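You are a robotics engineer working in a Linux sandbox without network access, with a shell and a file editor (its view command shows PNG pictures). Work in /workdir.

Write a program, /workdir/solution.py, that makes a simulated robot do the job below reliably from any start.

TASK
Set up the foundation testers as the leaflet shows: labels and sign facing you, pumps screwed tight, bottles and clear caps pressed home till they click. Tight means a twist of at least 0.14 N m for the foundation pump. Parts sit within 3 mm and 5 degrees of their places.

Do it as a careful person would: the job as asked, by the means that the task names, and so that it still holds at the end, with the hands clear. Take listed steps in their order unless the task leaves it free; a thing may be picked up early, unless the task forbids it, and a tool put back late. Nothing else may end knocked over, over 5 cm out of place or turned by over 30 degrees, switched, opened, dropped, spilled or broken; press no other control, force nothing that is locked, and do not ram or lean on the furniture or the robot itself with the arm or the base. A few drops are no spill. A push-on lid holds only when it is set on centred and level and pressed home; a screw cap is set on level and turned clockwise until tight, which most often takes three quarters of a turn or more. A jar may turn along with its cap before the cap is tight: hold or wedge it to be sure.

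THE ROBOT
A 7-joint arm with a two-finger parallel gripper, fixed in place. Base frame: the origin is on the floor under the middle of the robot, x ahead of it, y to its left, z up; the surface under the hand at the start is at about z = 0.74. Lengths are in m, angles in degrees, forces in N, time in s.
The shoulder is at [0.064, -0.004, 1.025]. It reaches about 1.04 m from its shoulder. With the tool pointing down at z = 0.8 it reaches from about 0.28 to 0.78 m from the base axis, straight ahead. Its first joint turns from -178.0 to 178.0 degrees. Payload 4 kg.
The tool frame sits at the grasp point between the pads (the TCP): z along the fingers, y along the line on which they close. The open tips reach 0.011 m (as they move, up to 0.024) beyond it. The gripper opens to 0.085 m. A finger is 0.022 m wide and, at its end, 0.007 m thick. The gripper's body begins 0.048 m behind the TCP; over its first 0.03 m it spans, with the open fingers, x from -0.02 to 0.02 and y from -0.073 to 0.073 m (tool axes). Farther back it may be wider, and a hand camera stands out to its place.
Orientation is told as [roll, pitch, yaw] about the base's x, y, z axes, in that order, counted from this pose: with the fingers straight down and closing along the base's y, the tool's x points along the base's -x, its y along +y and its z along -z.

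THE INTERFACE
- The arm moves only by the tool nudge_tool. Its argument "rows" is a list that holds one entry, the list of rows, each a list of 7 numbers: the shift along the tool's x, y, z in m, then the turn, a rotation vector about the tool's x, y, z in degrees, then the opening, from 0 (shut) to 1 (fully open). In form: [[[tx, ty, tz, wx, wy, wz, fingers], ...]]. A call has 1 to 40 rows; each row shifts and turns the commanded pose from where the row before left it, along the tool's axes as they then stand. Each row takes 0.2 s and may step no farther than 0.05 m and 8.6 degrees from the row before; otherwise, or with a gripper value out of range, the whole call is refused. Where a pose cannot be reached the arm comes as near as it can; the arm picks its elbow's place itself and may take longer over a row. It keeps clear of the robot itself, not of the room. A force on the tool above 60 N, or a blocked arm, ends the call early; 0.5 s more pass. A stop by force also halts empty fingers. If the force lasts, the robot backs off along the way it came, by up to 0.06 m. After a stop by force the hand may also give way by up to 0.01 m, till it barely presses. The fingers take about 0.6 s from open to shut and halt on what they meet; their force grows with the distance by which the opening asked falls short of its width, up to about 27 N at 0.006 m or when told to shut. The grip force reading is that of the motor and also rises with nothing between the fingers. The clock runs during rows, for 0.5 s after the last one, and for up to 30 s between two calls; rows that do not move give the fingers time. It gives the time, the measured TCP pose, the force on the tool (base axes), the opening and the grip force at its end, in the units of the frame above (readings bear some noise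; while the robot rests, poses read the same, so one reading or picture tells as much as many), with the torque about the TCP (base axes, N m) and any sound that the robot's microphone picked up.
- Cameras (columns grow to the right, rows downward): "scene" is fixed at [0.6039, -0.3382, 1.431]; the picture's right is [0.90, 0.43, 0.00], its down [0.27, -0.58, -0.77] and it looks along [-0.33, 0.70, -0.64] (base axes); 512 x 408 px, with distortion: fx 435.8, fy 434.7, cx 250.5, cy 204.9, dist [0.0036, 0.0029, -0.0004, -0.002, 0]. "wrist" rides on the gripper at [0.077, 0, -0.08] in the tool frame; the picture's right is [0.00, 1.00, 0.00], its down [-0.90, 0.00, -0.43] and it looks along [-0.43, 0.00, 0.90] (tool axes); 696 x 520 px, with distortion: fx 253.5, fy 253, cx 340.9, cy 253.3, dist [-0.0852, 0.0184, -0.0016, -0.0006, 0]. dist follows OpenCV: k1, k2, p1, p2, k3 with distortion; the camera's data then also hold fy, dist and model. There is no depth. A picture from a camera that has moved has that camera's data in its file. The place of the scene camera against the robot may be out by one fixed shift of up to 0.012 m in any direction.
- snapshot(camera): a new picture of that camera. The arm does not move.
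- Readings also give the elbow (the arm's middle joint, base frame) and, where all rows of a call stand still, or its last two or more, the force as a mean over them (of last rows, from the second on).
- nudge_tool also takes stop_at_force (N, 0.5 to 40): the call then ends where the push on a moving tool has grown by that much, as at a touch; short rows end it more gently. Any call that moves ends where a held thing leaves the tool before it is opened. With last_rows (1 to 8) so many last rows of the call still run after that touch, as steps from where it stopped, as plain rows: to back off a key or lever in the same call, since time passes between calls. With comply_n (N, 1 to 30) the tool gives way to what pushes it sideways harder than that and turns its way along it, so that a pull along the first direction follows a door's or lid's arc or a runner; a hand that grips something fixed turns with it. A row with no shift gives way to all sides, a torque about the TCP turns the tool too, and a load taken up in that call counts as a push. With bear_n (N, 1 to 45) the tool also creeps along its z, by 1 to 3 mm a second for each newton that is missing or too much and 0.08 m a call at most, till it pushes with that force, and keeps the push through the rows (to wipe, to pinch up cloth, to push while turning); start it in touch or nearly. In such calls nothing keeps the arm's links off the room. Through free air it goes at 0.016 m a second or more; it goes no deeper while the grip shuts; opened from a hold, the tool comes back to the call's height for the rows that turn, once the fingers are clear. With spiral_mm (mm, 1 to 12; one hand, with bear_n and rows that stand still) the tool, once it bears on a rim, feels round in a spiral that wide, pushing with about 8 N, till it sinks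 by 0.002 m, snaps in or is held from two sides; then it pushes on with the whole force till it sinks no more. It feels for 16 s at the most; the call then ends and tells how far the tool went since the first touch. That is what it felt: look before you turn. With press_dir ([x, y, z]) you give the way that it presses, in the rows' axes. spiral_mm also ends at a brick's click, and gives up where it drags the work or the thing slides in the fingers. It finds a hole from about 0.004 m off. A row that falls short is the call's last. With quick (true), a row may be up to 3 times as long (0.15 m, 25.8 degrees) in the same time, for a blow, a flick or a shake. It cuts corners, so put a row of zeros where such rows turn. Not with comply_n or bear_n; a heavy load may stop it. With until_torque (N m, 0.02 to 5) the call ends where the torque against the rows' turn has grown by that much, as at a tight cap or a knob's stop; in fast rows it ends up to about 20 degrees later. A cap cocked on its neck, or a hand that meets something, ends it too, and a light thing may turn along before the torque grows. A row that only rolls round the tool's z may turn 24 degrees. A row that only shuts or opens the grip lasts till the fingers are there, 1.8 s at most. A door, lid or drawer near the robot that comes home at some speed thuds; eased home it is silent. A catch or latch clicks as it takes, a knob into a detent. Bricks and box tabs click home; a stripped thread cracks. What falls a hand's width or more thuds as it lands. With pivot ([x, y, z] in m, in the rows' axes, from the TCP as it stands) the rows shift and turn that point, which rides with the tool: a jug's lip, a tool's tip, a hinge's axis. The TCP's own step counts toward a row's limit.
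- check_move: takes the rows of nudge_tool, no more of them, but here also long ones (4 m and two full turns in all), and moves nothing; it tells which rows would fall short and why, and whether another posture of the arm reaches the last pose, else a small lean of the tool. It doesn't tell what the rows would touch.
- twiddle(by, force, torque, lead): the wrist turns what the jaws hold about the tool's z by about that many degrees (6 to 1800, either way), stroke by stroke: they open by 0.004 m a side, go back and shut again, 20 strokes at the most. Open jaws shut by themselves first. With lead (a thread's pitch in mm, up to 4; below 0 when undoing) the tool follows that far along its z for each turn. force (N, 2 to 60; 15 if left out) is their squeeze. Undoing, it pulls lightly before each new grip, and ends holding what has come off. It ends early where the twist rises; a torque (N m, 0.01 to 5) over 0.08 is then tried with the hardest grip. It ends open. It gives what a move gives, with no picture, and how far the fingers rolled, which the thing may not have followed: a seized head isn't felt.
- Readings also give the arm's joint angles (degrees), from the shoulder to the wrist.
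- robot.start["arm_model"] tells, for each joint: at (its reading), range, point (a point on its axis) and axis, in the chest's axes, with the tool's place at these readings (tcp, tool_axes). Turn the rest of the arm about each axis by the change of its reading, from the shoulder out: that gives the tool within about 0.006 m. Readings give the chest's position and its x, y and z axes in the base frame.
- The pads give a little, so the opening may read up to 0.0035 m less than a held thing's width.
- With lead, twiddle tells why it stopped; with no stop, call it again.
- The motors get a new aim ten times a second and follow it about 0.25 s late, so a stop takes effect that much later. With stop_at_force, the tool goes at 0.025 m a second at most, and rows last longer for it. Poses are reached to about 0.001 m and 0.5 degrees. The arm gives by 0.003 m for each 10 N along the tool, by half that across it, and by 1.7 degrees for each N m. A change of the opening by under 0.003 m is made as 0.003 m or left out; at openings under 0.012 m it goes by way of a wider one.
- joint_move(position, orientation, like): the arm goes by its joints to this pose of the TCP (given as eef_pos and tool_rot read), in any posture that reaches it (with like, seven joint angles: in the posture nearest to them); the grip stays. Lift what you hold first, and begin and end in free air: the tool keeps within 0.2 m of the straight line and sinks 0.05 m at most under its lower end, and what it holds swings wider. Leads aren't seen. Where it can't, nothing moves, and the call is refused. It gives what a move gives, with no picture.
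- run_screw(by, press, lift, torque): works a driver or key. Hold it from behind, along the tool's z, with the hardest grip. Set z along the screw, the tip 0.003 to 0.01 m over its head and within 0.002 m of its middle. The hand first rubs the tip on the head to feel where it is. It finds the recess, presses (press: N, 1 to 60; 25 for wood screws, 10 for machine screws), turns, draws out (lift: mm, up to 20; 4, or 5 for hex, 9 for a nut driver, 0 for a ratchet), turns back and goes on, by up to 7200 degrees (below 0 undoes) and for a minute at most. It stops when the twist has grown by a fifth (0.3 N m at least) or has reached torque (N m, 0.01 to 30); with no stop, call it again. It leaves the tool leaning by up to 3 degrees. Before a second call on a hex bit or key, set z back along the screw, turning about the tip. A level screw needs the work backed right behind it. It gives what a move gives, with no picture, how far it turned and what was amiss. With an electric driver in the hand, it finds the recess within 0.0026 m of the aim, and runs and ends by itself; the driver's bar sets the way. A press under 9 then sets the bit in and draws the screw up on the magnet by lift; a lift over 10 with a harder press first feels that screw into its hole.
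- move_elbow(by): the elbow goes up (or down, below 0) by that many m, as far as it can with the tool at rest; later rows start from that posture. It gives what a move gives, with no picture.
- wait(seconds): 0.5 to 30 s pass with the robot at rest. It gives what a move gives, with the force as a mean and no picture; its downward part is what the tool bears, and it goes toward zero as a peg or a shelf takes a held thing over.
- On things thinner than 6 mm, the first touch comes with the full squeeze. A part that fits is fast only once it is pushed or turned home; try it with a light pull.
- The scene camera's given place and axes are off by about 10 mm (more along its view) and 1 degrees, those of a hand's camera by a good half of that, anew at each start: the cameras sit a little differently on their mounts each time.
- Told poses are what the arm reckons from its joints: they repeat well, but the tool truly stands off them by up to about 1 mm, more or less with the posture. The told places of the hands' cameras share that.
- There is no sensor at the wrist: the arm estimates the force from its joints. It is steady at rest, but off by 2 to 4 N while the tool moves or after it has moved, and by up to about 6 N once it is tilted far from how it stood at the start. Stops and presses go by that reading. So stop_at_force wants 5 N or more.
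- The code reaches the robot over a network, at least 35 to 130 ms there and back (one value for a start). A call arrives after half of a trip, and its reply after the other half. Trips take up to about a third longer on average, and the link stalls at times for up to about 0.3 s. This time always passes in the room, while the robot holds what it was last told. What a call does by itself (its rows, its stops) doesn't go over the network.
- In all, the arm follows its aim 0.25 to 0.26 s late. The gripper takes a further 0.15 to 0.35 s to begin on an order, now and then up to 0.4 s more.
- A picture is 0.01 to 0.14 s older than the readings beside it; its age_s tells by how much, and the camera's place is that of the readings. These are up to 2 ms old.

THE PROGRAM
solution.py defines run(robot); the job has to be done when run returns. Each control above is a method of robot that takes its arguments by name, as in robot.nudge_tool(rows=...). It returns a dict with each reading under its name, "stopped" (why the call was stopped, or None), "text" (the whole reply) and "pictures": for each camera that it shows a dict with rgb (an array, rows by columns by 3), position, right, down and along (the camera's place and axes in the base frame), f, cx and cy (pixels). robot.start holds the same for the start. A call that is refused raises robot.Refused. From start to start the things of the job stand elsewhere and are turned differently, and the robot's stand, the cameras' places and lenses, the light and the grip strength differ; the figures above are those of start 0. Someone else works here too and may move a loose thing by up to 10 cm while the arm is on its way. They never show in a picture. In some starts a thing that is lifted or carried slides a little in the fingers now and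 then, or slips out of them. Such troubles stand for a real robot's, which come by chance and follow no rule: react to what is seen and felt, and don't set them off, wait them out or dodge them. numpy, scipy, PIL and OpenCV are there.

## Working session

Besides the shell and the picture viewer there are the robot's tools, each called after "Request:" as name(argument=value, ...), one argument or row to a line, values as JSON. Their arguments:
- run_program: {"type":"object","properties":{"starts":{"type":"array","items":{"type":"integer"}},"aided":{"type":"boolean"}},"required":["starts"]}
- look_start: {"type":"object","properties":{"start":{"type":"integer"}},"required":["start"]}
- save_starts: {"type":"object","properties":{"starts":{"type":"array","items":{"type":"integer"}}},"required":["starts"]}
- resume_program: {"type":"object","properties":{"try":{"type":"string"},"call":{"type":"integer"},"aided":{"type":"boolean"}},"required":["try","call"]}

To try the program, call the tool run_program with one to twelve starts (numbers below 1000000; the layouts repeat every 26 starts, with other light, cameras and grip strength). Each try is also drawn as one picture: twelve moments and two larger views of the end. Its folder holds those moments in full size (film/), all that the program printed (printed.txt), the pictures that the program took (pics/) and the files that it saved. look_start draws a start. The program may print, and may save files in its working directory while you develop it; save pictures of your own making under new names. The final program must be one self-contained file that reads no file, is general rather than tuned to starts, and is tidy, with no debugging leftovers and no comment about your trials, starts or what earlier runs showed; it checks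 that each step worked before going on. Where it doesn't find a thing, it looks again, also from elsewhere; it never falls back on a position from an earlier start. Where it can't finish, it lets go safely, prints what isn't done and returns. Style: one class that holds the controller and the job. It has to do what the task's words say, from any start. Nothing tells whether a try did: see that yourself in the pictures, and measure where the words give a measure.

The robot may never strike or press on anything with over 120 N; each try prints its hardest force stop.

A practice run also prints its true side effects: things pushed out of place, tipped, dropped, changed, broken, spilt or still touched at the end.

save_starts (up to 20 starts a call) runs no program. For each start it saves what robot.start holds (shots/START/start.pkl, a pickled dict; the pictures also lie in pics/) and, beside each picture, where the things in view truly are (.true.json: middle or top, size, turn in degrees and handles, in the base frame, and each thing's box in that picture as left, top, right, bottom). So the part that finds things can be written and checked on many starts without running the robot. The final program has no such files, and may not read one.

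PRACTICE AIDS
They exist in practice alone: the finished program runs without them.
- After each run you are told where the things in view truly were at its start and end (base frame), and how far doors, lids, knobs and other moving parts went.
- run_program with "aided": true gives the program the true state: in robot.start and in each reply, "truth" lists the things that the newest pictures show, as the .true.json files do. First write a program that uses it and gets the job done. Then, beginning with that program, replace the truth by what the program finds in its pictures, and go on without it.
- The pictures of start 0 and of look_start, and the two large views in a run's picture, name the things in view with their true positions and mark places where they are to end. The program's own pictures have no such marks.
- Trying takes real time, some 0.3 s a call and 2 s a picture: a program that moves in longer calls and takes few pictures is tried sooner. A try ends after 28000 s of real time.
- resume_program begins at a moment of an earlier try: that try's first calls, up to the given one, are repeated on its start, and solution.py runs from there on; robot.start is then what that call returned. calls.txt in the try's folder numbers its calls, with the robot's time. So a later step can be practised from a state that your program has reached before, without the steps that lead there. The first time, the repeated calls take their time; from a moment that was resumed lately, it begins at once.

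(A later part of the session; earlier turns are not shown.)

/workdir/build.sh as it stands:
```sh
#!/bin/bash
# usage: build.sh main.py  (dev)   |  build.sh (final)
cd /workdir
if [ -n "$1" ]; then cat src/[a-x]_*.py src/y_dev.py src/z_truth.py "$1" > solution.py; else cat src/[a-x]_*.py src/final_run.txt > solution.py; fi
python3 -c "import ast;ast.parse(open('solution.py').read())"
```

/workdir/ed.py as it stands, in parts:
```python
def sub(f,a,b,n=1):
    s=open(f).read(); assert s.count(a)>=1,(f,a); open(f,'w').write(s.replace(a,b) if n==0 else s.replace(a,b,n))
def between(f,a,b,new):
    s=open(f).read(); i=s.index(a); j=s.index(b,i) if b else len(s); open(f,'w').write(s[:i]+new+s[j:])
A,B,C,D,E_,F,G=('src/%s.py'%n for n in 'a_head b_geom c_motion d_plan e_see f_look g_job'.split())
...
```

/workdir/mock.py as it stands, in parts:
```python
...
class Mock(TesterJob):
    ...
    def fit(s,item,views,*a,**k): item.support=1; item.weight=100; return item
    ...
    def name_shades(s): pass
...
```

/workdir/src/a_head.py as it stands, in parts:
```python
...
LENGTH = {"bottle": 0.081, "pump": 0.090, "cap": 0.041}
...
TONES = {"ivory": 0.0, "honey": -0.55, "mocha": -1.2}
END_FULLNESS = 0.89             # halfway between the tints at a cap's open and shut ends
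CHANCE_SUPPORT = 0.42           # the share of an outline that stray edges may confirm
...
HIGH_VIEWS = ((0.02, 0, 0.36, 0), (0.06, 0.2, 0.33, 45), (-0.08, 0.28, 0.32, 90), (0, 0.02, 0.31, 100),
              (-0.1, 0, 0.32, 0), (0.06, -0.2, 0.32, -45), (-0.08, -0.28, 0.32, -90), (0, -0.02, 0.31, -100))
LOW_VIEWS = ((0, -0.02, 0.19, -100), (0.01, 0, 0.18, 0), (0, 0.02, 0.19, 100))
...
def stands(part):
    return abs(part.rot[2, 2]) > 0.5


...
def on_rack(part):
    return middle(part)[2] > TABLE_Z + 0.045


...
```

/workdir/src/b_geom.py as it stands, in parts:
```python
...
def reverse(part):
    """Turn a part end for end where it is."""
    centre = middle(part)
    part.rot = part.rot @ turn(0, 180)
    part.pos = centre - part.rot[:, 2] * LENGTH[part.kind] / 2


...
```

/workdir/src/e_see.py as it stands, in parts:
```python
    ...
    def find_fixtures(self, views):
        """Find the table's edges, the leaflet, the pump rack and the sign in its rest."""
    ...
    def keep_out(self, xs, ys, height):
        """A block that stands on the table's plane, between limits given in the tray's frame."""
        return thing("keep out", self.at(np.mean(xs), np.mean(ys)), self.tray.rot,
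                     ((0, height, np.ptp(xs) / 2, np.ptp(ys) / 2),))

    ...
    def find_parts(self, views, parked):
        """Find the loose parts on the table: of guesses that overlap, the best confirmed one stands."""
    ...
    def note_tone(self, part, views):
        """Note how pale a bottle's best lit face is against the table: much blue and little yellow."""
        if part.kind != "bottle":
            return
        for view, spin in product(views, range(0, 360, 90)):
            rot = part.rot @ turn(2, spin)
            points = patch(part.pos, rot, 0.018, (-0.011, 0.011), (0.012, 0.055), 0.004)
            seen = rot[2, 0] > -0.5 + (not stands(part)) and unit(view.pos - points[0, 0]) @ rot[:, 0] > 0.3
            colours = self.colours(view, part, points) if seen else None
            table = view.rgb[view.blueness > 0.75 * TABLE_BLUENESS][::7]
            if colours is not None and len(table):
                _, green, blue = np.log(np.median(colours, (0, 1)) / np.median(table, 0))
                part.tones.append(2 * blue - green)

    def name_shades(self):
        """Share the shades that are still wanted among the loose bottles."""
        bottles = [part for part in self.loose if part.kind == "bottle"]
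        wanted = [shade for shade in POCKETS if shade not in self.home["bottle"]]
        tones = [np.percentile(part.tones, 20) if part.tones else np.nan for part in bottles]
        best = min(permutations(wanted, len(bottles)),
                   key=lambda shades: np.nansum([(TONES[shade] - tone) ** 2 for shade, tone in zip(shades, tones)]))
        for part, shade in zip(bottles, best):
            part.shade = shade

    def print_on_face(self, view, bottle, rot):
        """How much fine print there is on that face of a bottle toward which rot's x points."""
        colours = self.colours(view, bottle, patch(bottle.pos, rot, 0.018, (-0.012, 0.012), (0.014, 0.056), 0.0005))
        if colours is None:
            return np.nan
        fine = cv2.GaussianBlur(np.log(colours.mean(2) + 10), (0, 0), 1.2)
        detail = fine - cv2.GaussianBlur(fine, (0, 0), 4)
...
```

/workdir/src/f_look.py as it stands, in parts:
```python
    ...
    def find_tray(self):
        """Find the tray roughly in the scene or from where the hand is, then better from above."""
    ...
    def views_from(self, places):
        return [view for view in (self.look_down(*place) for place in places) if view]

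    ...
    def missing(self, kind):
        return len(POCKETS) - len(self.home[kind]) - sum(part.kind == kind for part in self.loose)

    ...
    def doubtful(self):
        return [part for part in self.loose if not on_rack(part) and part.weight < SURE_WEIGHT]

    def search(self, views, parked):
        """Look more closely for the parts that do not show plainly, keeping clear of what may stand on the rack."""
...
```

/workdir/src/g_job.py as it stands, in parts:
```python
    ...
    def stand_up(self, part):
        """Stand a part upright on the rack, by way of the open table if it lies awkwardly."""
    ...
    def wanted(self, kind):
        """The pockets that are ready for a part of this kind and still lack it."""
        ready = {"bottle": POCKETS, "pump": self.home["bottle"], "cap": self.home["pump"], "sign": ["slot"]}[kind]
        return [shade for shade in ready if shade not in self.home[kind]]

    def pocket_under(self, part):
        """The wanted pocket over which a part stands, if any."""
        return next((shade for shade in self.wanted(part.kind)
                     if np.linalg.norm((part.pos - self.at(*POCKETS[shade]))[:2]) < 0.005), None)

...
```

```bash
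cd /workdir && cat src/f_look.py
```

```text
    # ---------------------------------------------------------------- looking about

    def look(self, target, eyes, extra, subject=None, facing=None):
        """A view of a point from the handiest of these places for the camera, or None."""
        free = np.ones(len(eyes), bool)
        for item in self.obstacles(subject) if facing is None else []:
            free &= ~in_line_of_sight(item, target, eyes) | (item.kind == "keep out")
        if not free.any():
            return None
        index, heading, tilt = combinations_of(np.flatnonzero(free), range(0, 360, 15), range(-30, 31, 15))
        rot = pointing_down(heading) @ turn(1, tilt)
        sight = apply(np.swapaxes(rot, 1, 2), target - eyes[index]) @ CAMERA_AXES
        across, down = np.degrees(np.arctan2(sight[:, :2], sight[:, 2:])).T
        extra = extra[index] + np.abs(tilt) / 20 + (across / 30) ** 2
        if facing is not None:
            extra += np.abs(wrap(heading - facing)) / 20
        framed = np.flatnonzero((np.abs(across) < 42) & (down > -34) & (down < 4))
        pos, rot = (eyes[index] - rot @ (CAMERA + CAMERA_AXES @ self.mount_error[:3]))[framed], rot[framed]
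        cost, postures = self.rate(pos, rot, (0,), FULL_OPENING, [grown(item, 0.008) for item in self.obstacles()])
        cost += extra[framed]
        if not np.isfinite(cost).any():
            return None
        if self.opening < FULL_OPENING:
            self.set_opening(FULL_OPENING)
        self.travel(*(values[cost.argmin()] for values in (pos, rot, postures)))
        return self.snapshot()

    def look_down(self, x, y, height, facing):
        """A view of the table from a place in the tray's frame, or from one nearer or higher."""
        eye = self.at(x, y, height)
        inward, higher = combinations_of((0, 0.04, 0.08, 0.14), (0, 0.03, 0.07))
        eyes = eye - np.outer(inward, unit(eye * (1, 1, 0))) + np.outer(higher, UP)
        facing += bearing(self.tray.rot[:, 0])
        target = eye - turn(2, facing) @ (0.2 * height, 0, height)
        return self.look(target, eyes, 30 * (inward + higher), facing=facing)

    def look_across(self, item, point, side, distances=(0.13, 0.16, 0.2, 0.25, 0.3)):
        """A view of a point on a thing from the given side, or else from above or the other side."""
        slant, distance = combinations_of((25, 12, 38, 0, -15, -30), distances)
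        ways = np.outer(np.sin(np.radians(slant)), side) + np.outer(np.cos(np.radians(slant)), UP)
        return self.look(point, point + distance[:, None] * ways, np.abs(slant - 25) / 20 + 20 * distance, item)

    def find_tray(self):
        """Find the tray roughly in the scene or from where the hand is, then better from above."""
        for _ in range(3):
            self.red_gain, self.mount_error = None, np.zeros(6)
            scene = make_view(self.robot.snapshot(camera="scene")["pictures"]["scene"], np.zeros(6))
            score, self.tray = max(self.spot_tray(scene), self.spot_tray(self.snapshot()), key=lambda spot: spot[0])
            if score > 0.4:
                self.surroundings = [self.keep_out((-0.5, 1), (-0.6, 0.6), 0.18), *self.beyond_table(0.25, -0.3)]
                view = self.look_down(*HIGH_VIEWS[0])
                score, self.tray = self.spot_tray(view) if view else (0, None)
                if score > 0.4 and self.fit(self.tray, [view], (14, 14, 10, 5)).support > 0.7:
                    self.red_gain = view.red_gain
                    self.surroundings.append(self.keep_out((0.21, 1), (-0.5, 0.5), 0.3))
                    return
            self.move(self.aim_pos + (-0.03, -0.06, 0.04))
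        raise RuntimeError("the tray was not found")

    def views_from(self, places):
        return [view for view in (self.look_down(*place) for place in places) if view]

    def views_of_blind_spots(self, views):
        """More views, of those parts of the table that the given ones show least."""
        cells, _, count = self.map_table(views, self.obstacles())
        blind = (count < 2 + self.setbacks // 2) & (distance_to(self.table, cells - MAP_HEIGHT * UP) < 0.001)
        for item in self.obstacles():
            blind &= distance_to(item, cells) > 0.008
        blind = cv2.blur(np.float32(blind), (25, 25))
        heading, slant, distance = combinations_of(range(0, 360, 30), (8, 20, 35, 50), (0.22, 0.28, 0.36))
        ways = distance[:, None] * (turn(2, heading) @ turn(1, slant))[..., 2]
        more = []
        for _ in range(4):
            target = cells.reshape(-1, 3)[blind.argmax()]
            blind[np.linalg.norm(cells - target, axis=-1) < 0.1] = 0
            for side in (1, -1):
                more.append(self.look(target, target + ways, 5 * distance + 6 * side * (ways @ self.tray.rot[:, 1])))
        return [view for view in more if view]

    def missing(self, kind):
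        return len(POCKETS) - len(self.home[kind]) - sum(part.kind == kind for part in self.loose)

    def survey(self):
        """Look the whole table over; the first time, also learn how the camera sits on the hand."""
        first = self.table is None
        if first:
            self.find_tray()
        else:
            self.surroundings.append(self.keep_out((-0.25, 0.3), (-0.35, 0.35), 0.15))
        parked = [part for part in self.loose if on_rack(part)]
        views = self.views_from(HIGH_VIEWS)
        if first and self.fit(self.tray, views, (14, 10, 5, 3, 2), calibrate=True).support < 0.7:
            raise RuntimeError("the views of the tray do not agree")
        self.find_fixtures(views)
        if first:
            views += self.views_from(LOW_VIEWS)
            self.fit(self.tray, views, (3, 2, 2), calibrate=True)
            self.find_fixtures(views)
        self.find_parts(views, parked)
        if self.doubtful() or any(self.missing(kind) for kind in LENGTH):
            self.search(views, parked)
        self.name_shades()
        self.surveyed = True

    def doubtful(self):
        return [part for part in self.loose if not on_rack(part) and part.weight < SURE_WEIGHT]

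    def search(self, views, parked):
        """Look more closely for the parts that do not show plainly, keeping clear of what may stand on the rack."""
        self.surroundings.append(thing("keep out", self.rack.pos, self.rack.rot, ((0.06, 0.15, 0.095, 0.04),)))
        views = views + self.views_of_blind_spots(views)
        self.find_parts(views, parked)
        for part in self.doubtful():
            self.confirm(part)
        for kind in LENGTH:
            lists = self.strays(kind, views)
            while self.missing(kind) and (guesses := next(lists, None)) is not None:
                for part in filter(self.may_be, guesses[:4]):
                    self.loose.append(part)
                    self.note_tone(part, views)
                    self.confirm(part)
                    part.astray = not stands(part)
        self.surroundings.pop()

    def confirm(self, part):
        """Keep a part only if it shows from near by too."""
        views = [view for view in self.end_views(part, 1) if view]
        seen = views and self.fit(twin(part), views, (5, 3, 2), standing_for=part)
        if seen.support < 0.55 or seen.weight < 9 * len(views) if seen else part.astray:
            self.forget(part)

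    def end_views(self, part, sense):
        """A close view across each end of a part, from opposite sides."""
        side = sense * np.cross(part.rot[:, 0 if stands(part) else 2], UP)
        return [self.look_across(part, part.pos + end * LENGTH[part.kind] * part.rot[:, 2], side * (1 - 2 * end))
                for end in (0, 1)]

    def refit(self, part, views, reaches):
        """A copy of a part that is fitted to close views; end for end, if it plainly fits them better so."""
        seen, other = twin(part), twin(part)
        self.fit(seen, views, reaches, standing_for=part)
        if part.kind == "bottle" or (part.kind == "pump" and not stands(part)):
            reverse(other)
            if self.fit(other, views, reaches, standing_for=part).weight > seen.weight + 15:
                return other
        return seen

    def inspect(self, part):
        """Look at a loose part from near by, to settle how it lies and which end is which."""
        views = self.end_views(part, 1)
        good = [view for view in views if view]
        if good:
            seen = self.refit(part, good, (5, 4) if part.astray else (12, 8, 6))
            if seen.weight < 0 or np.linalg.norm(middle(seen) - middle(part)) > 0.012:
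                self.forget(part)
                raise RuntimeError(f"the {part.kind} is not where it was seen")
            part.pos, part.rot = seen.pos, seen.rot
        self.note_tone(part, good)
        self.name_shades()
        if part.kind == "cap" and not (stands(part) or part.way_known or part.astray):
            self.find_open_end(part, views)

    def find_open_end(self, cap, views):
        """Turn a lying cap's frame so that its z runs from the open end to the shut one."""
        lead = 0
        for sense in (-1, 1, 0):
            fullness = [self.end_fullness(view, cap, end) if view else np.nan for end, view in enumerate(views)]
            lead += np.nansum((np.array(fullness) - END_FULLNESS) * (1, -1))
            if abs(lead) > 0.1 or not sense:
                break
            views = self.end_views(cap, sense)
        if lead < 0:
            reverse(cap)
        cap.way_known = True

    def check_still_there(self, item):
        """See from where the hand is that a thing has not been moved."""
        seen = self.fit(twin(item), [self.snapshot()], (6, 4), standing_for=item)
        shift = np.linalg.norm(middle(seen) - middle(item))
        if seen.weight < -8 or (seen.weight > 8 and shift > 0.008):
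            raise RuntimeError(f"the {item.kind} has been moved")

    def look_round(self, part):
        """Look at an upright part from four sides, to settle where it stands; gives the views."""
        sides = part.rot @ turn(2, np.arange(0, 360, 90))
        sides = sides[np.argsort(wrap(bearing(sides[..., 0]) - bearing(part.pos)))]
        heading, slant, distance = combinations_of((0, -18, 18), (45, 55, 35), (0.12, 0.15, 0.19))
        ways = distance[:, None] * (turn(2, heading) @ turn(1, slant))[..., 2]
        extra = np.abs(heading) / 30 + np.abs(slant - 48) / 15 + 25 * distance
        targets = part.pos + sides @ (RADIUS[part.kind], 0, WAIST[part.kind])
        views = [self.look(target, target + ways @ rot.T, extra, part) for target, rot in zip(targets, sides)]
        views = [view for view in views if view]
        seen = views and self.refit(part, views, (25, 16, 8, 6))
        if seen and seen.weight < -8:
            self.forget(part)
            raise RuntimeError(f"the {part.kind} does not stand where it was left")
        if seen and seen.weight > 8:
            part.pos, part.rot = seen.pos, seen.rot
        if not upright(part):
            raise RuntimeError(f"the {part.kind} stands on its head")
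        return views

    def find_label(self, bottle):
        """Look at the faces of an upright bottle, and turn its frame so that the label faces -x."""
        views = self.look_round(bottle)
        faces = bottle.rot @ turn(2, np.arange(0, 360, 90))
        scores = np.full(len(faces), np.nan)
        for view in views:
            face = (faces[..., 0] @ (view.pos - bottle.pos)).argmax()
            scores[face] = self.print_on_face(view, bottle, faces[face])
        blank = np.sort(scores[np.isfinite(scores)])[:-1]
        if len(blank) < 2 or np.nanmax(scores) < max(0.01, 1.5 * blank.max()):
            return False
        bottle.rot = faces[np.nanargmax(scores)] @ turn(2, 180)
        return True

    def inspect_sign(self):
        """Look at both ends of the sign from near by, to settle where it stands in its rest."""
        front, length = -self.sign.rot[:, 0], self.sign.rot[:, 1] * SHAPES["sign"][0][3]
        views = [self.look_across(self.sign, self.sign.pos + end * length + 0.05 * UP, side * front, (0.2, 0.24, 0.3))
                 for end, side in ((1, 1), (1, -1), (-1, -1), (-1, 1))]
        views = [view for view in views if view]
        if not views or self.fit(self.sign, views, (12, 8, 5, 3)).weight < 0:
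            raise RuntimeError("the sign is not where it was seen")
```

```bash
cd /workdir && cat src/g_job.py src/final_run.txt; cat x15.py
```

```text
    # ---------------------------------------------------------------- handling

    def grasp(self, grip):
        """Bring the open hand down round a part and shut it."""
        part = grip.load.item
        if grip.opening > self.opening:
            self.set_opening(grip.opening)
        self.travel(grip.pos + grip.hover * UP, grip.rot, grip.posture)
        if grip.opening < self.opening:
            self.set_opening(grip.opening)
        if part is self.sign or not on_rack(part):
            self.check_still_there(self.rest if part is self.sign else part)
        self.move(grip.pos, stop_at_force=12)
        if self.pos[2] - grip.pos[2] > 0.003:
            self.move(grip.pos, step=0.003, stop_at_force=10)
        if self.pos[2] - grip.pos[2] > 0.003:
            raise RuntimeError(f"the fingers met something on their way to the {part.kind}")
        self.set_opening(0)
        if not max(grip.load.width - 0.004, 0.001) < self.width < grip.load.widest:
            self.set_opening(grip.opening)
            raise RuntimeError(f"the fingers did not get the {part.kind}")
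        self.load = grip.load
        self.load.pos = self.load.pos + self.rot.T @ (grip.pos - self.pos) * (1, 0, 1)
        self.load.origin = Record(pos=self.pos.copy(), rot=grip.rot, posture=grip.posture, opening=grip.opening,
                                  part_pos=part.pos, part_rot=part.rot, hover=grip.hover)

    def take(self, grip):
        self.grasp(grip)
        self.rise(grip.hover, step=0.012)

    def carry(self, release):
        """Bring the held part over its place."""
        release.pos = release.part_pos - release.rot @ self.load.pos
        self.travel(release.pos + release.hover * UP, release.rot, release.posture)

    def height_over(self, release):
        return self.pos[2] - release.pos[2]

    def feel_down(self, release, height):
        """Lower the held part to a height over its place, or till it meets something; gives its height."""
        for _ in range(2):
            goal = np.r_[self.aim_pos[:2], release.pos[2] + height]
            if not self.move(goal, step=0.003, stop_at_force=6)["stopped"] or self.height_over(release) < 0.003:
                break
        return self.height_over(release)

    def feel_into(self, release, mouth):
        """Lower a pump's dip tube or the sign's edge into a hole, feeling about for its mouth."""
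        kind = self.load.item.kind
        across = unit(self.rot[:, 1] * (1, 1, 0))
        inside = max(mouth - 0.022, 0.004)
        for probe in PROBES[kind]:
            shift = 0.001 * (probe[0] * np.cross(across, UP) + probe[1] * across)
            self.settle(release.pos + shift + (mouth + 0.01) * UP)
            if self.feel_down(release, inside) < inside + 0.004:
                break
            self.rise(mouth + 0.01 - self.height_over(release), step=0.015)
        else:
            raise RuntimeError(f"the {kind} did not find its hole")
        if kind == "pump":
            self.move(release.pos + 0.01 * UP, step=0.003, stop_at_force=8)

    def press(self, force, **options):
        self.send([STILL] * 15, bear_n=force, **options)

    def let_go(self, release):
        """Open the fingers, note where the part stays, and draw the hand away."""
        load, self.load = self.load, None
        load.item.pos, load.item.rot = release.part_pos, release.part_rot
        load.item.doubt = np.cross(self.rot[:, 1], UP)
        load.item.astray &= release is load.origin
        self.set_opening(release.opening)
        self.rise(release.hover, step=0.015)

    def put(self, release):
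        """Set the held part down, gently."""
        kind = self.load.item.kind
        self.carry(release)
        if release.part_pos[2] > TABLE_Z + 0.05 or (kind == "pump" and release.part_rot[2, 2] > 0.5):
            self.check_still_there(self.rack)
        if kind in PARKING_MOUTHS and release.part_rot[2, 2] > 0.5:
            self.feel_into(release, PARKING_MOUTHS[kind])
        else:
            self.settle(release.pos + SLIDE * UP)
        if not -0.015 < self.feel_down(release, -0.018) < SLIDE:
            raise RuntimeError(f"the {kind} did not come down where it should")
        self.let_go(release)

    def turn_on_rack(self, bottle):
        """Stand a bottle anew, turned, so that its faces can be seen."""
        grips = self.top_grips(bottle)
        release = grips and self.stand_release(grips[0].load, self.rack_places(bottle))
        if release:
            self.take(grips[0])
            self.put(release)

    def drag(self, part):
        """Draw a lying part a little way out of a tight spot, with the shut finger tips on its back."""
        plan = not stands(part) and self.plan_drag(part)
        if not plan:
            raise RuntimeError(f"no grip was found on the {part.kind}")
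        self.set_opening(0)
        self.travel(plan.pos + RISES[-1] * UP, plan.rot, plan.posture)
        self.move(plan.pos + 0.01 * UP, stop_at_force=12)
        self.move(plan.pos - 0.006 * UP, step=0.002, stop_at_force=5)
        step = np.r_[self.rot.T @ plan.way * DRAG / 10, 0, 0, 0]
        self.send([STILL] * 3 + [step] * 10, bear_n=6, press_dir=(self.rot.T @ -UP).tolist())
        self.rise(RISES[-1], step=0.01)

    def stand_up(self, part):
        """Stand a part upright on the rack, by way of the open table if it lies awkwardly."""
        for _ in range(4):
            self.inspect(part)
            if upright(part):
                return
            plan = (part.kind != "cap" or part.way_known) and self.plan_righting(part)
            shift = (not plan or plan[0].cost > 8) and self.plan_shift(part)
            if plan and (not shift or plan[0].cost < shift[0].cost + 3):
                self.take(plan[0])
                return self.put(plan[1])
            neighbours = [other for other in self.loose if other is not part and not stands(other)
                          and np.linalg.norm(middle(other) - middle(part)) < 0.1]
            shift = shift or next(filter(None, map(self.plan_shift, neighbours)), None)
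            if not shift:
                break
            self.take(shift[0])
            self.put(shift[1])
        self.drag(part)
        raise RuntimeError(f"the {part.kind} lay too tight for a grip")

    def lay_out(self, part):
        """Lay a part down in the open, if there is a way to."""
        self.inspect(part)
        shift = self.plan_shift(part)
        if shift:
            self.take(shift[0])
            self.put(shift[1])

    def move_sign(self, goal):
        self.inspect_sign()
        plan = self.plan_sign(goal)
        if not plan:
            raise RuntimeError("the hand cannot move the sign")
        self.take(plan[0])
        self.put(plan[1])

    def make_room(self):
        """Lay out in the open the parts that the sign bars, and those that the testers would hem in.

        Meanwhile the sign waits back to front in the tray, the only other place where it stands safely.
        """
        for part in list(self.loose):
            if self.barred_by_sign(part):
                if not self.sign_is_parked():
                    self.move_sign(self.sign_in_slot(turned=180))
                self.lay_out(part)
        if self.sign_is_parked():
            self.move_sign(self.sign_in_rest())
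        for part in list(self.loose) if self.wanted("bottle") else []:
            if self.will_be_hemmed_in(part) and self.plan_shift(part):
                self.lay_out(part)

    def recover(self):
        """After a setback: put back what is held and draw the hand away."""
        if self.load:
            try:
                self.rise(np.clip(TABLE_Z + 0.24 - self.pos[2], 0, RISES[-1]), step=0.015)
                self.put(self.load.origin)
            except (RuntimeError, self.robot.Refused):
                self.set_down_here()
        self.hold_here()
        self.rise(np.clip(TABLE_Z + 0.22 - self.pos[2], 0, 0.08), stop_at_force=20)

    def set_down_here(self):
        """Lower what is held till it rests on something, and let go."""
        load, self.load = self.load, None
        if load:
            self.move(np.r_[self.aim_pos[:2], TABLE_Z + 0.025], step=0.004, stop_at_force=7)
            self.set_opening(load.width + 0.02)
            self.forget(load.item)

    # ---------------------------------------------------------------- the job

    def bring_home(self, part, plan):
        """Take an upright part or the sign and hold it over its seat."""
        if not plan:
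            raise RuntimeError(f"the hand cannot bring the {part.kind} to its place")
        grip, release = plan
        self.take(grip)
        self.carry(release)
        self.clicked = False
        return release

    def click_home(self, release):
        """Press the held part home till it clicks; if the grip does not serve, the finger tips press on its top."""
        part = self.load.item
        if self.height_over(release) > 0.012:
            self.press(24, spiral_mm=5)
        if not self.clicked:
            if self.height_over(release) > 0.012:
                raise RuntimeError(f"the {part.kind} did not find its seat")
            self.press(26)
        self.let_go(release)
        if not self.clicked:
            self.set_opening(0)
            self.move(part.pos + (LENGTH[part.kind] + TIP + 0.002) * UP, stop_at_force=10)
            self.press(36)
            self.rise(0.03)
        if not self.clicked:
            raise RuntimeError(f"the {part.kind} did not click home")

    def seat_bottle(self, bottle, shade):
        if not self.find_label(bottle):
            self.turn_on_rack(bottle)
            if not self.find_label(bottle):
                raise RuntimeError("the bottle's label was not found")
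        release = self.bring_home(bottle, self.plan_fitting(bottle, shade))
        self.settle(release.pos + (MOUTHS["bottle"] + SLIDE) * UP)
        self.feel_down(release, 0.003)
        self.click_home(release)

    def twist(self, degrees, **options):
        """Turn the pump by the wrist's strokes; gives how far the fingers rolled."""
        lead = THREAD_PITCH_MM * np.sign(degrees)
        reply = self.take_reading(self.robot.twiddle(by=degrees, force=25, lead=float(lead), **options))
        self.hold_here()
        return abs(reply["fingers rolled"])

    def set_on_pump(self, pump, plan):
        """Set a pump's collar on its bottle's neck, and take a new, centred grip on it."""
        release = self.bring_home(pump, plan)
        self.feel_into(release, MOUTHS["pump"])
        if self.feel_down(release, -0.003) > 0.004:
            self.press(9, spiral_mm=4)
        if self.height_over(release) > 0.012:
            raise RuntimeError("the pump's collar did not reach the thread")
        self.set_opening(self.load.width + 0.008)
        self.settle(release.pos)
        self.set_opening(0)
        return release

    def screw_on_pump(self, pump, shade):
        plan = self.plan_fitting(pump, shade)
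        if plan and self.pocket_under(pump) == shade:
            # It has fallen into place; the thread may have caught, so it is not lifted.
            grip, release = plan
            grip.pos, grip.rot, grip.posture = release.pos, release.rot, release.posture
            self.grasp(grip)
        else:
            release = self.set_on_pump(pump, plan)
        self.press(5)
        load, self.load = self.load, None
        rolls = [self.twist(1200, torque=PUMP_TORQUE)]
        while rolls[-1] > 40 and len(rolls) < 4:
            rolls.append(self.twist(360, torque=PUMP_TORQUE))
        self.load = load
        if rolls[-1] > 40 or sum(rolls) < 200:
            self.twist(-1200)
            self.set_opening(0)
            raise RuntimeError("the pump did not screw tight")
        release.part_pos = release.part_pos - THREAD_DEPTH * UP
        self.let_go(release)

    def push_on_cap(self, cap, shade):
        release = self.bring_home(cap, self.plan_fitting(cap, shade))
        self.settle(release.pos + (MOUTHS["cap"] + SLIDE) * UP)
        if self.feel_down(release, 0.003) > MOUTHS["cap"] - 0.005:
            self.rise(0.02, step=0.01)
            self.put(self.load.origin)
            reverse(cap)
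            raise RuntimeError("the cap is the wrong way up")
        self.click_home(release)

    def set_up_sign(self):
        self.inspect_sign()
        release = self.bring_home(self.sign, self.plan_sign(self.sign_in_slot()))
        self.feel_into(release, MOUTHS["sign"])
        self.move(self.aim_pos + SIGN_LEAN * self.tray.rot[:, 0])
        if abs(self.feel_down(release, -0.008)) > 0.006:
            raise RuntimeError("the sign did not go down into its slot")
        self.let_go(release)
        self.home["sign"].append("slot")

    def wanted(self, kind):
        """The pockets that are ready for a part of this kind and still lack it."""
        ready = {"bottle": POCKETS, "pump": self.home["bottle"], "cap": self.home["pump"], "sign": ["slot"]}[kind]
        return [shade for shade in ready if shade not in self.home[kind]]

    def pocket_under(self, part):
        """The wanted pocket over which a part stands, if any."""
        return next((shade for shade in self.wanted(part.kind)
                     if np.linalg.norm((part.pos - self.at(*POCKETS[shade]))[:2]) < 0.005), None)

    def fit_next(self, kind):
        """Bring one more part of a kind to its place: an upright one, or else the handiest."""
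        if kind == "sign":
            return self.set_up_sign()
        if self.setbacks % 3 < 2:
            self.make_room()
        parts = [part for part in self.loose if part.kind == kind]
        if not parts:
            raise RuntimeError(f"no loose {kind} was found")
        plans = [None if stands(part) else self.plan_righting(part) for part in parts]
        costs = [-1 if stands(part) else plan[0].cost if plan else 50 + self.chance.random()
                 for part, plan in zip(parts, plans)]
        part = parts[np.argmin(costs)]
        if not upright(part) or not on_rack(part):
            self.stand_up(part)
        elif kind != "bottle":
            self.look_round(part)
        shade = part.shade or self.pocket_under(part) or self.wanted(kind)[0]
        {"bottle": self.seat_bottle, "pump": self.screw_on_pump, "cap": self.push_on_cap}[kind](part, shade)
        self.forget(part)
        self.fitted.append(part)
        self.home[kind].append(shade)

    def do_step(self, kind):
        """One step of the leaflet; after a setback the table is looked over and the step taken up again."""
        self.setbacks = 0
        while self.wanted(kind) and self.setbacks < MOST_SETBACKS:
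            try:
                if not self.surveyed:
                    self.survey()
                self.fit_next(kind)
                self.setbacks = 0
            except (RuntimeError, ValueError, IndexError, self.robot.Refused) as setback:
                print(f"Setback: {setback}.")
                self.setbacks += 1
                self.surveyed = False
                self.recover()

    def withdraw(self):
        """Take the hand well clear of the work."""
        try:
            if self.table and self.look_down(*HIGH_VIEWS[0]):
                return
        except (RuntimeError, self.robot.Refused):
            self.hold_here()
        self.rise(np.clip(TABLE_Z + 0.27 - self.pos[2], 0, 0.05), stop_at_force=15)

    def do_job(self):
        for kind in self.home:
            self.do_step(kind)
        self.withdraw()
        left = [f"the {shade} {kind}" for kind in LENGTH for shade in POCKETS if shade not in self.home[kind]]
        left += ["the sign"] * (not self.home["sign"])
        print(f"Not done: {', '.join(left)}." if left else "The testers are set up.")


def run(robot):
    TesterJob(robot).do_job()
MOST_SETBACKS = 4
class Dropper(Dev):
    def may(s, p): return s.load and s.drops < 5 + (s.load.item.kind == 'sign') and s.setbacks < 1 and s.rng.random() < p
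    def drop(s):
        s.drops += 1; it = s.load.item
        log('  DROP #%d' % s.robot.n, it.kind, 'from', np.round((s.pos + s.rot @ s.load.pos - s.tray.pos) @ s.tray.rot, 3), 'tilt %.0f' % np.degrees(np.arccos((s.rot @ s.load.rot)[2, 2])))
        s.set_opening(s.load.width + 0.006); s.set_opening(0)
    def swing(s, a, b, pose=None):
        if s.load and s.load.item.kind != 'sign' and effort(a, b) > 10 and s.may(0.04):
            Dev.swing(s, a, a + (b - a) * s.rng.uniform(0.2, 0.8)); s.drop(); a = s.angles
        Dev.swing(s, a, b, pose)
    def rise(s, h, **o):
        if s.load and o.get('step') == 0.012 and s.may(0.7 if s.load.item.kind == 'sign' else 0.2 if stands(s.load.item) else 0.06):
            d = min(h, s.rng.uniform(0.04, 0.05)); Dev.rise(s, d, **o); s.drop(); h -= d
        return Dev.rise(s, h, **o)
def run(robot):
    J = Dropper(robot); J.drops = 0; J.rng = np.random.default_rng(int(abs(robot.start['pictures']['wrist']['rgb'].sum()))); J.do_job()
```

```bash
cd /workdir && cp -r src src_036 && cat ed.py && cat x14.py && cat src/y_dev.py && cat lg.sh dr.sh sb.sh
```

```text
def sub(f,a,b,n=1):
    s=open(f).read(); assert s.count(a)>=1,(f,a); open(f,'w').write(s.replace(a,b) if n==0 else s.replace(a,b,n))
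def between(f,a,b,new):
    s=open(f).read(); i=s.index(a); j=s.index(b,i) if b else len(s); open(f,'w').write(s[:i]+new+s[j:])
A,B,C,D,E_,F,G=('src/%s.py'%n for n in 'a_head b_geom c_motion d_plan e_see f_look g_job'.split())
Y='src/y_dev.py'
def run(robot):
    J=Dev(robot); J.restore('/workdir/runs/032_start87/state0227.pkl'); J.hold_here(); J.opening=FULL_OPENING
    b=[p for p in J.loose if p.kind=='bottle'][0]; J.inspect(b); g=J.plan_shift(b)[0]
    log(g.load.pos, g.lean, g.cost, g.load.width)
    J.travel(g.pos+g.hover*UP,g.rot,g.posture); J.set_opening(g.opening); J.peek(b,'hover')
    J.move(g.pos,stop_at_force=12); log(J.reply['text']); log((J.pos-g.pos)@g.rot, angle_between(J.rot,g.rot)); J.peek(b,'down')
    J.set_opening(0); log(J.reply['text']); J.peek(b,'shut')
    J.send([STILL]*5); log(J.reply['text']); J.rise(0.03,step=.01); log(J.reply['text']); J.peek(b,'up')

import pickle, time, traceback
np.set_printoptions(precision=4, suppress=True, linewidth=200)
LOG = open('log.txt', 'w')
def log(*a): print(*a, file=LOG, flush=True)
class Spy:
    def __init__(s, r): s.r = r; s.n = 0
    def __getattr__(s, n):
        f = getattr(s.r, n)
        if n in ('start', 'Refused'): return f
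        def g(**k):
            s.n += 1
            try: o = f(**k)
            except s.r.Refused as e:
                s.n -= 1; log('      REFUSED', n, e, np.round(k.get('like', 0))); raise
            ex = [l[:150] for l in o['text'].split('\n') if not l.startswith(('t:', 'eef', 'tool_rot', 'contact_f', 'wrist_t', 'width', 'gripper_f', 'joint', 'elbow', 'chest', 'truth', 'mean force', 'stops so'))]
            if n != 'snapshot' and (ex or 'bear_n' in k): log('      #%d %s %s z=%.4f F=%s w=%.4f' % (s.n, n, {a: b for a, b in k.items() if a not in ('rows', 'position', 'orientation', 'like')}, o['eef_pos'][2], o['contact_force'], o['width']), ex)
            if n == 'joint_move' and np.abs(np.array(k["like"]) - o["joint angles"]).max() > 25: log("      jm like", np.round(k["like"]), "got", o["joint angles"])
            if 'heard' in o['text'] and n == 'snapshot': log('      heard', o['text'][-80:])
            if n == 'snapshot': s.truth = o.get('truth') or []
            return o
        return g
class Dev(TesterJob):
    SAVE = True
    def __init__(s, robot):
        TesterJob.__init__(s, Spy(robot)); s.T = {}; s.tag = ''
        if robot.start['t'] > 0: s.opening = s.width if robot.start['gripper_force'] < 5 else 0
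    def snapshot(s):
        pic = s.robot.snapshot(camera='wrist')['pictures']['wrist']; v = s.hand_view(pic); v.n = s.robot.n
        s.remember()
        if s.SAVE: pickle.dump(dict(pic=pic, p=s.pos, R=s.rot, width=s.width, truth=s.robot.truth, tag=s.tag, mount=s.mount_error, gain=s.red_gain), open('v%04d_%s.pkl' % (s.robot.n, s.tag), 'wb'))
        return v
    def remember(s):
        for t in s.robot.truth:
            s.T = {k: u for k, u in s.T.items() if not (u['name'] == t['name'] and (np.linalg.norm(np.subtract(u['centre'], t['centre'])) < 0.01 or not t['name'].endswith(('pump', 'cap'))))}
            s.T[(t['name'], tuple(t['centre']))] = t
    def versus(s, it, T=None):
        L = [t for t in (T or s.T.values()) if t['name'].endswith(it.kind)]
        if not L: return it.kind + ' ?'
        t = min(L, key=lambda t: np.linalg.norm(middle(it) - t['centre'])); d = (t['centre'] - middle(it)) @ s.tray.rot * 1000
        h = bearing(it.rot[:, 0 if stands(it) else 2])
        return '%s%s%s d(%.1f,%.1f,%.1f) y%.0f t%d s%.2f/%d' % (it.kind[:3], '^' * upright(it).item() + 'v' * int(it.rot[2, 2] < -.5), (it.shade or '?')[0] + '=' + t['name'].split()[1][0] + '%.2f' % np.percentile(it.tones or [9], 20) if it.kind == 'bottle' else '', *d, wrap(h - t['yaw']), t['tilt'], getattr(it, 'support', 0), getattr(it, 'weight', 0))
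    def peek(s, it, tag):
        s.tag = tag; s.snapshot()
        if s.load: it = thing(it.kind, s.pos + s.rot @ s.load.pos, s.rot @ s.load.rot)
        log('   ', tag, '#%d' % s.robot.n, s.versus(it, s.robot.truth))
    def survey(s):
        s.tag = 'survey'; s.T = {}; t0 = time.time(); TesterJob.survey(s)
        rk = [t for t in s.T.values() if t['name'] == 'pump rack']
        log('survey #%d t=%.0f (%.0fs) gain %.2f tray sup %.2f yaw %.2f' % (s.robot.n, s.reply['t'], time.time() - t0, s.red_gain, s.tray.support, bearing(s.tray.rot[:, 0])), s.tray.pos, np.round(s.mount_error * ([1000] * 3 + [57.3] * 3), 1))
        for t in s.T.values():
            k = t['name'].split()[-1]
            if k in LENGTH and not any(p.kind == k and np.linalg.norm(middle(p) - t['centre']) < 0.008 for p in s.loose + s.fitted): log('  UNFOUND', k, np.round((t['centre'] - s.tray.pos) @ s.tray.rot, 3), 'tilt', t['tilt'], 'yaw', t['yaw'])
        for it in [s.rack, s.rest, s.sign] + s.loose: log('     ', s.versus(it), np.round((middle(it) - s.tray.pos) @ s.tray.rot, 3)[:2])
    def confirm(s, part):
        s.tag = 'confirm'; log('  confirm #%d' % s.robot.n, 'astray' * part.astray, s.versus(part), np.round((middle(part) - s.tray.pos) @ s.tray.rot, 3)); TesterJob.confirm(s, part); s.tag = 'survey'
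    def drag(s, part):
        log('  drag #%d' % s.robot.n); TesterJob.drag(s, part); s.peek(part, 'dragged')
    def inspect(s, part):
        s.tag = 'inspect'; TesterJob.inspect(s, part); log('  inspect #%d' % s.robot.n, s.versus(part, s.robot.truth))
    def look_round(s, part):
        s.tag = 'round'; v = TesterJob.look_round(s, part); log('  round #%d n=%d' % (s.robot.n, len(v)), s.versus(part, s.robot.truth)); return v
    def inspect_sign(s):
        s.tag = 'sign'; log('  sign before', s.versus(s.sign)); TesterJob.inspect_sign(s); log('  sign seen #%d' % s.robot.n, s.versus(s.sign, s.robot.truth))
    def end_fullness(s, v, cap, end):
        r = TesterJob.end_fullness(v, cap, end); log('      sharp', v.n, end, '%.3f' % r); return r
    def print_on_face(s, v, b, rot):
        r = TesterJob.print_on_face(s, v, b, rot); log('      print', v.n, '%.1f' % (r * 1000)); return r
    def find_label(s, b):
        r = TesterJob.find_label(s, b); log('  label', r, s.versus(b, s.robot.truth)); return r
    def fit(s, item, views, *a, **k):
        r = TesterJob.fit(s, item, views, *a, **k)
        if k.get('standing_for') and s.tag != 'inspect': log('      still', item.kind, 's%.2f/%d' % (r.support, r.weight), 'shift %.1f' % (1000 * np.linalg.norm(middle(r) - middle(k['standing_for']))))
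        return r
    def take(s, g):
        s.tag = 'take'; log('  take #%d t=%.0f' % (s.robot.n, s.reply['t']), g.load.item.kind, 'cost %.1f lean %s open %.3f' % (g.cost, getattr(g, 'lean', '-'), g.opening), np.round(g.posture)); TesterJob.take(s, g)
    def carry(s, r):
        TesterJob.carry(s, r); log('  carry cost %.1f w %.4f' % (getattr(r, 'cost', 0), s.width), np.round(r.posture)); s.peek(s.load.item, 'held')
    def let_go(s, r):
        it = s.load.item; log('  let go at %s' % np.round((s.pos - r.pos) @ s.tray.rot * 1000, 1)); TesterJob.let_go(s, r); s.peek(it, 'left')
    def fit_next(s, kind):
        log('== %s #%d t=%.0f' % (kind, s.robot.n, s.reply['t'])); s.dump()
        try: TesterJob.fit_next(s, kind)
        except RuntimeError as e:
            log('!! SETBACK #%d' % s.robot.n, e); raise
    def dump(s):
        pickle.dump({k: v for k, v in s.__dict__.items() if k not in ('robot', 'reply')}, open('state%04d.pkl' % s.robot.n, 'wb'))
    def restore(s, f):
        d = pickle.load(open(f, 'rb'))
        for k in ('pos', 'rot', 'angles', 'width', 'force'): d.pop(k, 0)
        s.__dict__.update(d)
#!/bin/bash
# compact log: lg.sh run [from] [to]
cat runs/$1*/log.txt | grep -vE "^      (rac|res|sig|bot|pum|cap|print|sharp)" | sed -e "s/stopped in row [0-9]*: the force on the tool changed.*/TOUCH/" -e "s/nudge_tool //" -e "s/'//g" -e 's/  */ /g' | sed -n "${2:-1},${3:-1000}p" | cut -c1-${4:-190}
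#!/bin/bash
for s in "${@:2}"; do echo "#### $s"; grep -E "DROP|UNFOUND|SETBACK|confirm|drag " runs/$1_start$s/log.txt | grep -v "slipped out" | sed 's/  */ /g; s/!! SETBACK/!!/' | uniq | cut -c1-110; done
#!/bin/bash
# lines before each setback
./lg.sh $1 1 2000 ${3:-130} | grep -vE "^survey|let go|^ still ra" | grep -B${2:-4} SETBACK | uniq
```

```bash
cd /workdir && ./dr.sh 036 133 2>&1 | cut -c1-200 | head -60; ls runs/036_start133 | head -30
```

```text
#### 133
 confirm #48 cap d(0.4,0.2,0.0) y-4 t90 s0.66/43 [-0.201 0.281 0.016]
 DROP #70 bottle from [-0.155 0.023 0.067] tilt 90
 confirm #116 cap d(-0.1,-0.0,0.0) y1 t90 s0.68/37 [-0.2 0.281 0.016]
 DROP #425 pump from [-0.041 -0.056 0.123] tilt 0
 confirm #467 cap d(-0.1,0.6,0.0) y-3 t90 s0.67/44 [-0.2 0.281 0.016]
 UNFOUND pump [ 0.132 -0.565 -0.727] tilt 90 yaw 112.0
!! #558 no loose pump was found
 confirm #598 cap d(-0.3,0.1,0.0) y2 t90 s0.71/46 [-0.2 0.281 0.016]
 UNFOUND pump [ 0.132 -0.565 -0.727] tilt 90 yaw 112.0
!! #605 no loose pump was found
 confirm #647 cap d(-0.7,0.5,0.0) y-3 t90 s0.66/48 [-0.2 0.281 0.016]
 confirm #654 astray pum d(-149.0,358.0,61.8) y-52 t0 s0.49/29 [ 0.137 -0.357 0.005]
 UNFOUND pump [ 0.132 -0.565 -0.727] tilt 90 yaw 112.0
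!! #669 the pump has been moved
 confirm #714 cap d(-0.8,0.8,0.0) y0 t90 s0.56/21 [-0.2 0.281 0.016]
 UNFOUND pump [ 0.132 -0.565 -0.727] tilt 90 yaw 112.0
!! #720 no loose pump was found
 confirm #764 cap d(0.2,0.6,0.0) y-2 t90 s0.65/37 [-0.201 0.281 0.016]
 confirm #771 astray pum d(-13.2,-43.8,57.6) y-10 t0 s0.51/29 [0.001 0.111 0.009]
 UNFOUND pump [ 0.132 -0.565 -0.727] tilt 90 yaw 112.0
 DROP #836 cap from [-0.132 0.074 0.055] tilt 80
 confirm #883 cap^ d(1.8,1.6,-0.5) y50 t180 s0.57/43 [-0.13 0.027 0.02 ]
 confirm #891 astray pum d(-313.2,358.2,53.3) y130 t0 s0.50/26 [ 0.301 -0.358 0.014]
 UNFOUND pump [ 0.132 -0.565 -0.727] tilt 90 yaw 112.0
!! #920 the cap is the wrong way up
 confirm #961 cap^ d(1.7,2.2,-0.5) y48 t180 s0.58/50 [-0.129 0.028 0.02 ]
 UNFOUND pump [ 0.132 -0.565 -0.727] tilt 90 yaw 112.0
!! #998 the cap is the wrong way up
 confirm #1039 cap^ d(1.9,0.8,-0.5) y49 t180 s0.55/37 [-0.128 0.028 0.02 ]
 UNFOUND pump [ 0.132 -0.565 -0.727] tilt 90 yaw 112.0
!! #1073 the cap is the wrong way up
 confirm #1117 cap^ d(1.6,1.4,-0.5) y43 t180 s0.56/40 [-0.128 0.028 0.02 ]
 confirm #1125 astray pum d(-312.0,348.3,53.0) y130 t0 s0.51/31 [ 0.3 -0.348 0.014]
 confirm #1125 astray cap^ d(-2.0,1.0,-0.5) y-14 t180 s0.79/107 [-0.125 0.028 0.02 ]
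 UNFOUND pump [ 0.132 -0.565 -0.727] tilt 90 yaw 112.0
 DROP #1149 sign from [0.092 0.231 0.052] tilt 0
 confirm #1187 cap^ d(1.6,1.9,-0.5) y43 t180 s0.58/50 [-0.128 0.027 0.02 ]
 confirm #1194 astray cap d(-0.4,35.7,57.2) y-74 t0 s0.62/25 [-0.012 -0.035 0.04 ]
 confirm #1200 astray cap^ d(-1.9,1.2,-0.5) y-5 t180 s0.79/119 [-0.125 0.028 0.02 ]
 UNFOUND pump [ 0.132 -0.565 -0.727] tilt 90 yaw 112.0
calls.txt
film
film.png
log.txt
pics
printed.txt
solution.py
state0055.pkl
state0122.pkl
state0180.pkl
state0241.pkl
state0299.pkl
state0373.pkl
state0473.pkl
state0558.pkl
state0605.pkl
state0660.pkl
state0720.pkl
state0783.pkl
state0821.pkl
state0891.pkl
state0968.pkl
state1046.pkl
state1131.pkl
state1206.pkl
v0002_survey.pkl
v0004_survey.pkl
v0006_survey.pkl
v0008_survey.pkl
v0010_survey.pkl
```

```bash
cd /workdir && python3 - <<'EOF'
from ed import *
sub(C, "        self.surveyed = False\n", "        self.calibrated = self.surveyed = False\n")
between(F, "    def survey(self):", "    def doubtful(self):", '''    def calibrate(self):
        """Find the tray and the fixtures, and learn from the tray how the camera sits on the hand; gives the views."""
        self.table = self.rack = self.rest = self.sign = self.leaflet = None
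        self.find_tray()
        views = []
        for places, reaches in ((HIGH_VIEWS, (14 + 3 * self.setbacks, 10, 5, 3, 2)), (LOW_VIEWS, (3, 2, 2))):
            views += self.views_from(places)
            if self.fit(self.tray, views, reaches, calibrate=True).support < 0.8 - 0.03 * self.setbacks:
                raise RuntimeError("the views of the tray do not agree")
            self.find_fixtures(views)
        self.calibrated = True
        return views

    def survey(self):
        """Look the whole table over."""
        parked = [part for part in self.loose if on_rack(part)]
        if self.calibrated:
            self.surroundings.append(self.keep_out((-0.25, 0.3), (-0.35, 0.35), 0.15))
            views = self.views_from(HIGH_VIEWS)
            self.find_fixtures(views)
        else:
            views = self.calibrate()
        self.find_parts(views, parked)
        if self.doubtful() or any(self.missing(kind) for kind in LENGTH):
            self.search(views, parked)
        self.name_shades()
        self.surveyed = True

''')
sub(E_, "part.tones.append(2 * blue - green)", "part.tones.append(2 * blue - green + SIDE_DIMNESS * stands(part))")
between(E_, "    def name_shades(self):", "    def print_on_face", '''    def name_shades(self):
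        """Share the shades that are still wanted among the loose bottles.

        The tone of a standing bottle counts less, and one that will not click into a pocket belongs elsewhere.
        """
        def misfit(part, shade):
            tone = np.percentile(part.tones, 20) if part.tones else TONES[shade]
            refused = self.setbacks > 1 and self.pocket_under(part) == shade
            return (TONES[shade] - tone) ** 2 * (0.2 if stands(part) else 1) + refused

        bottles = [part for part in self.loose if part.kind == "bottle"]
        best = min(permutations(self.wanted("bottle"), len(bottles)), key=lambda way: sum(map(misfit, bottles, way)))
        for part, shade in zip(bottles, best):
            part.shade = shade

''')
sub(A, "END_FULLNESS =", "SIDE_DIMNESS = 0.55             # how much darker in tone a bottle's side is when it stands\nEND_FULLNESS =")
sub(G, '''            reverse(cap)
            raise RuntimeError("the cap is the wrong way up")''', '''            reverse(cap)
            cap.way_known = True
            self.stand_up(cap)
            raise RuntimeError("the cap was the wrong way up")''')
EOF
./build.sh && python3 lint.py; grep -n "surveyed" src/*.py mock.py x8.py; cat x8.py; grep -n "" runs/036_start133/log.txt | sed -n '/#891/,/SETBACK #920/p' | cut -c1-170 | head -50
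```

```text
unused run
unused __init__
attr once size
attr once f_scale
attr once keepdims
attr once loss
attr once return_predecessors
attr once initial
attr once returnPoints
attr once endpoint
attr once borderValue
attr once borderType
attr once press_dir
attr once indices
attr once x_scale
attr once max_nfev
attr once orientation
1896 lines
src/c_motion.py:22:        self.calibrated = self.surveyed = False
src/f_look.py:110:        self.surveyed = True
src/g_job.py:325:                if not self.surveyed:
src/g_job.py:332:                self.surveyed = False
def run(robot):
    Dev(robot).do_job()
289:  confirm #891 astray pum d(-313.2,358.2,53.3) y130 t0 s0.50/26 [ 0.301 -0.358  0.014]
290:survey #891 t=2248 (178s) gain 1.11 tray sup 0.95 yaw 45.05 [0.5889 0.2551 0.74  ] [-1.1  5.9 -3.2  0.3  0.1  0.5]
291:  UNFOUND pump [ 0.132 -0.565 -0.727] tilt 90 yaw 112.0
292:      rac^ d(-0.8,1.5,0.0) y90 t0 s1.00/258 [-0.033 -0.236]
293:      res^ d(-1.0,1.1,0.0) y91 t0 s1.00/154 [0.09  0.231]
294:      sig^ d(0.4,1.1,0.0) y91 t1 s0.00/0 [0.09  0.231]
295:      cap d(-1.4,1.5,0.0) y88 t90 s0.69/63 [0.071 0.099]
296:      cap^ d(1.8,1.6,-0.5) y50 t180 s0.57/43 [-0.13   0.027]
297:== cap #891 t=2248
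298:  inspect #897 cap^ d(-0.6,-0.3,-0.5) y48 t180 s0.57/43
299:  take #897 t=2300 cap cost 0.0 lean 0.0 open 0.072 [ 24.  33.   0. 100.  -0.  47. 100.]
300:      still cap s0.74/24 shift 3.1
301:  carry cost 0.2 w 0.0316 [ 32.  39.   0.  72.  -0.  69. 118.]
302:    held #906 cap^ d(0.1,-0.8,0.4) y48 t180 s0.00/0
303:      #909 nudge_tool {'stop_at_force': 6} z=0.8941 F=[1.8, -1.8, 1.9] w=0.0316 ["stopped in row 12: the force on the tool changed by as much as was asked; the comman
304:      #910 nudge_tool {'stop_at_force': 6} z=0.8941 F=[1.2, -1.7, 1.7] w=0.0316 ["stopped in row 3: the force on the tool changed by as much as was asked; the command
305:  carry cost 0.0 w 0.0316 [ 24.  33.   0. 100.  -0.  47. 100.]
306:    held #914 cap^ d(-0.2,-0.4,-0.4) y48 t180 s0.00/0
307:      #917 nudge_tool {'stop_at_force': 6} z=0.7823 F=[1.3, -0.6, 2.2] w=0.0316 ["stopped in row 13: the force on the tool changed by as much as was asked; the comman
308:  let go at [0.2 0.6 0.1]
309:    left #920 cap^ d(0.1,0.4,-0.5) y47 t180 s0.57/43
310:!! SETBACK #920 the cap is the wrong way up
```

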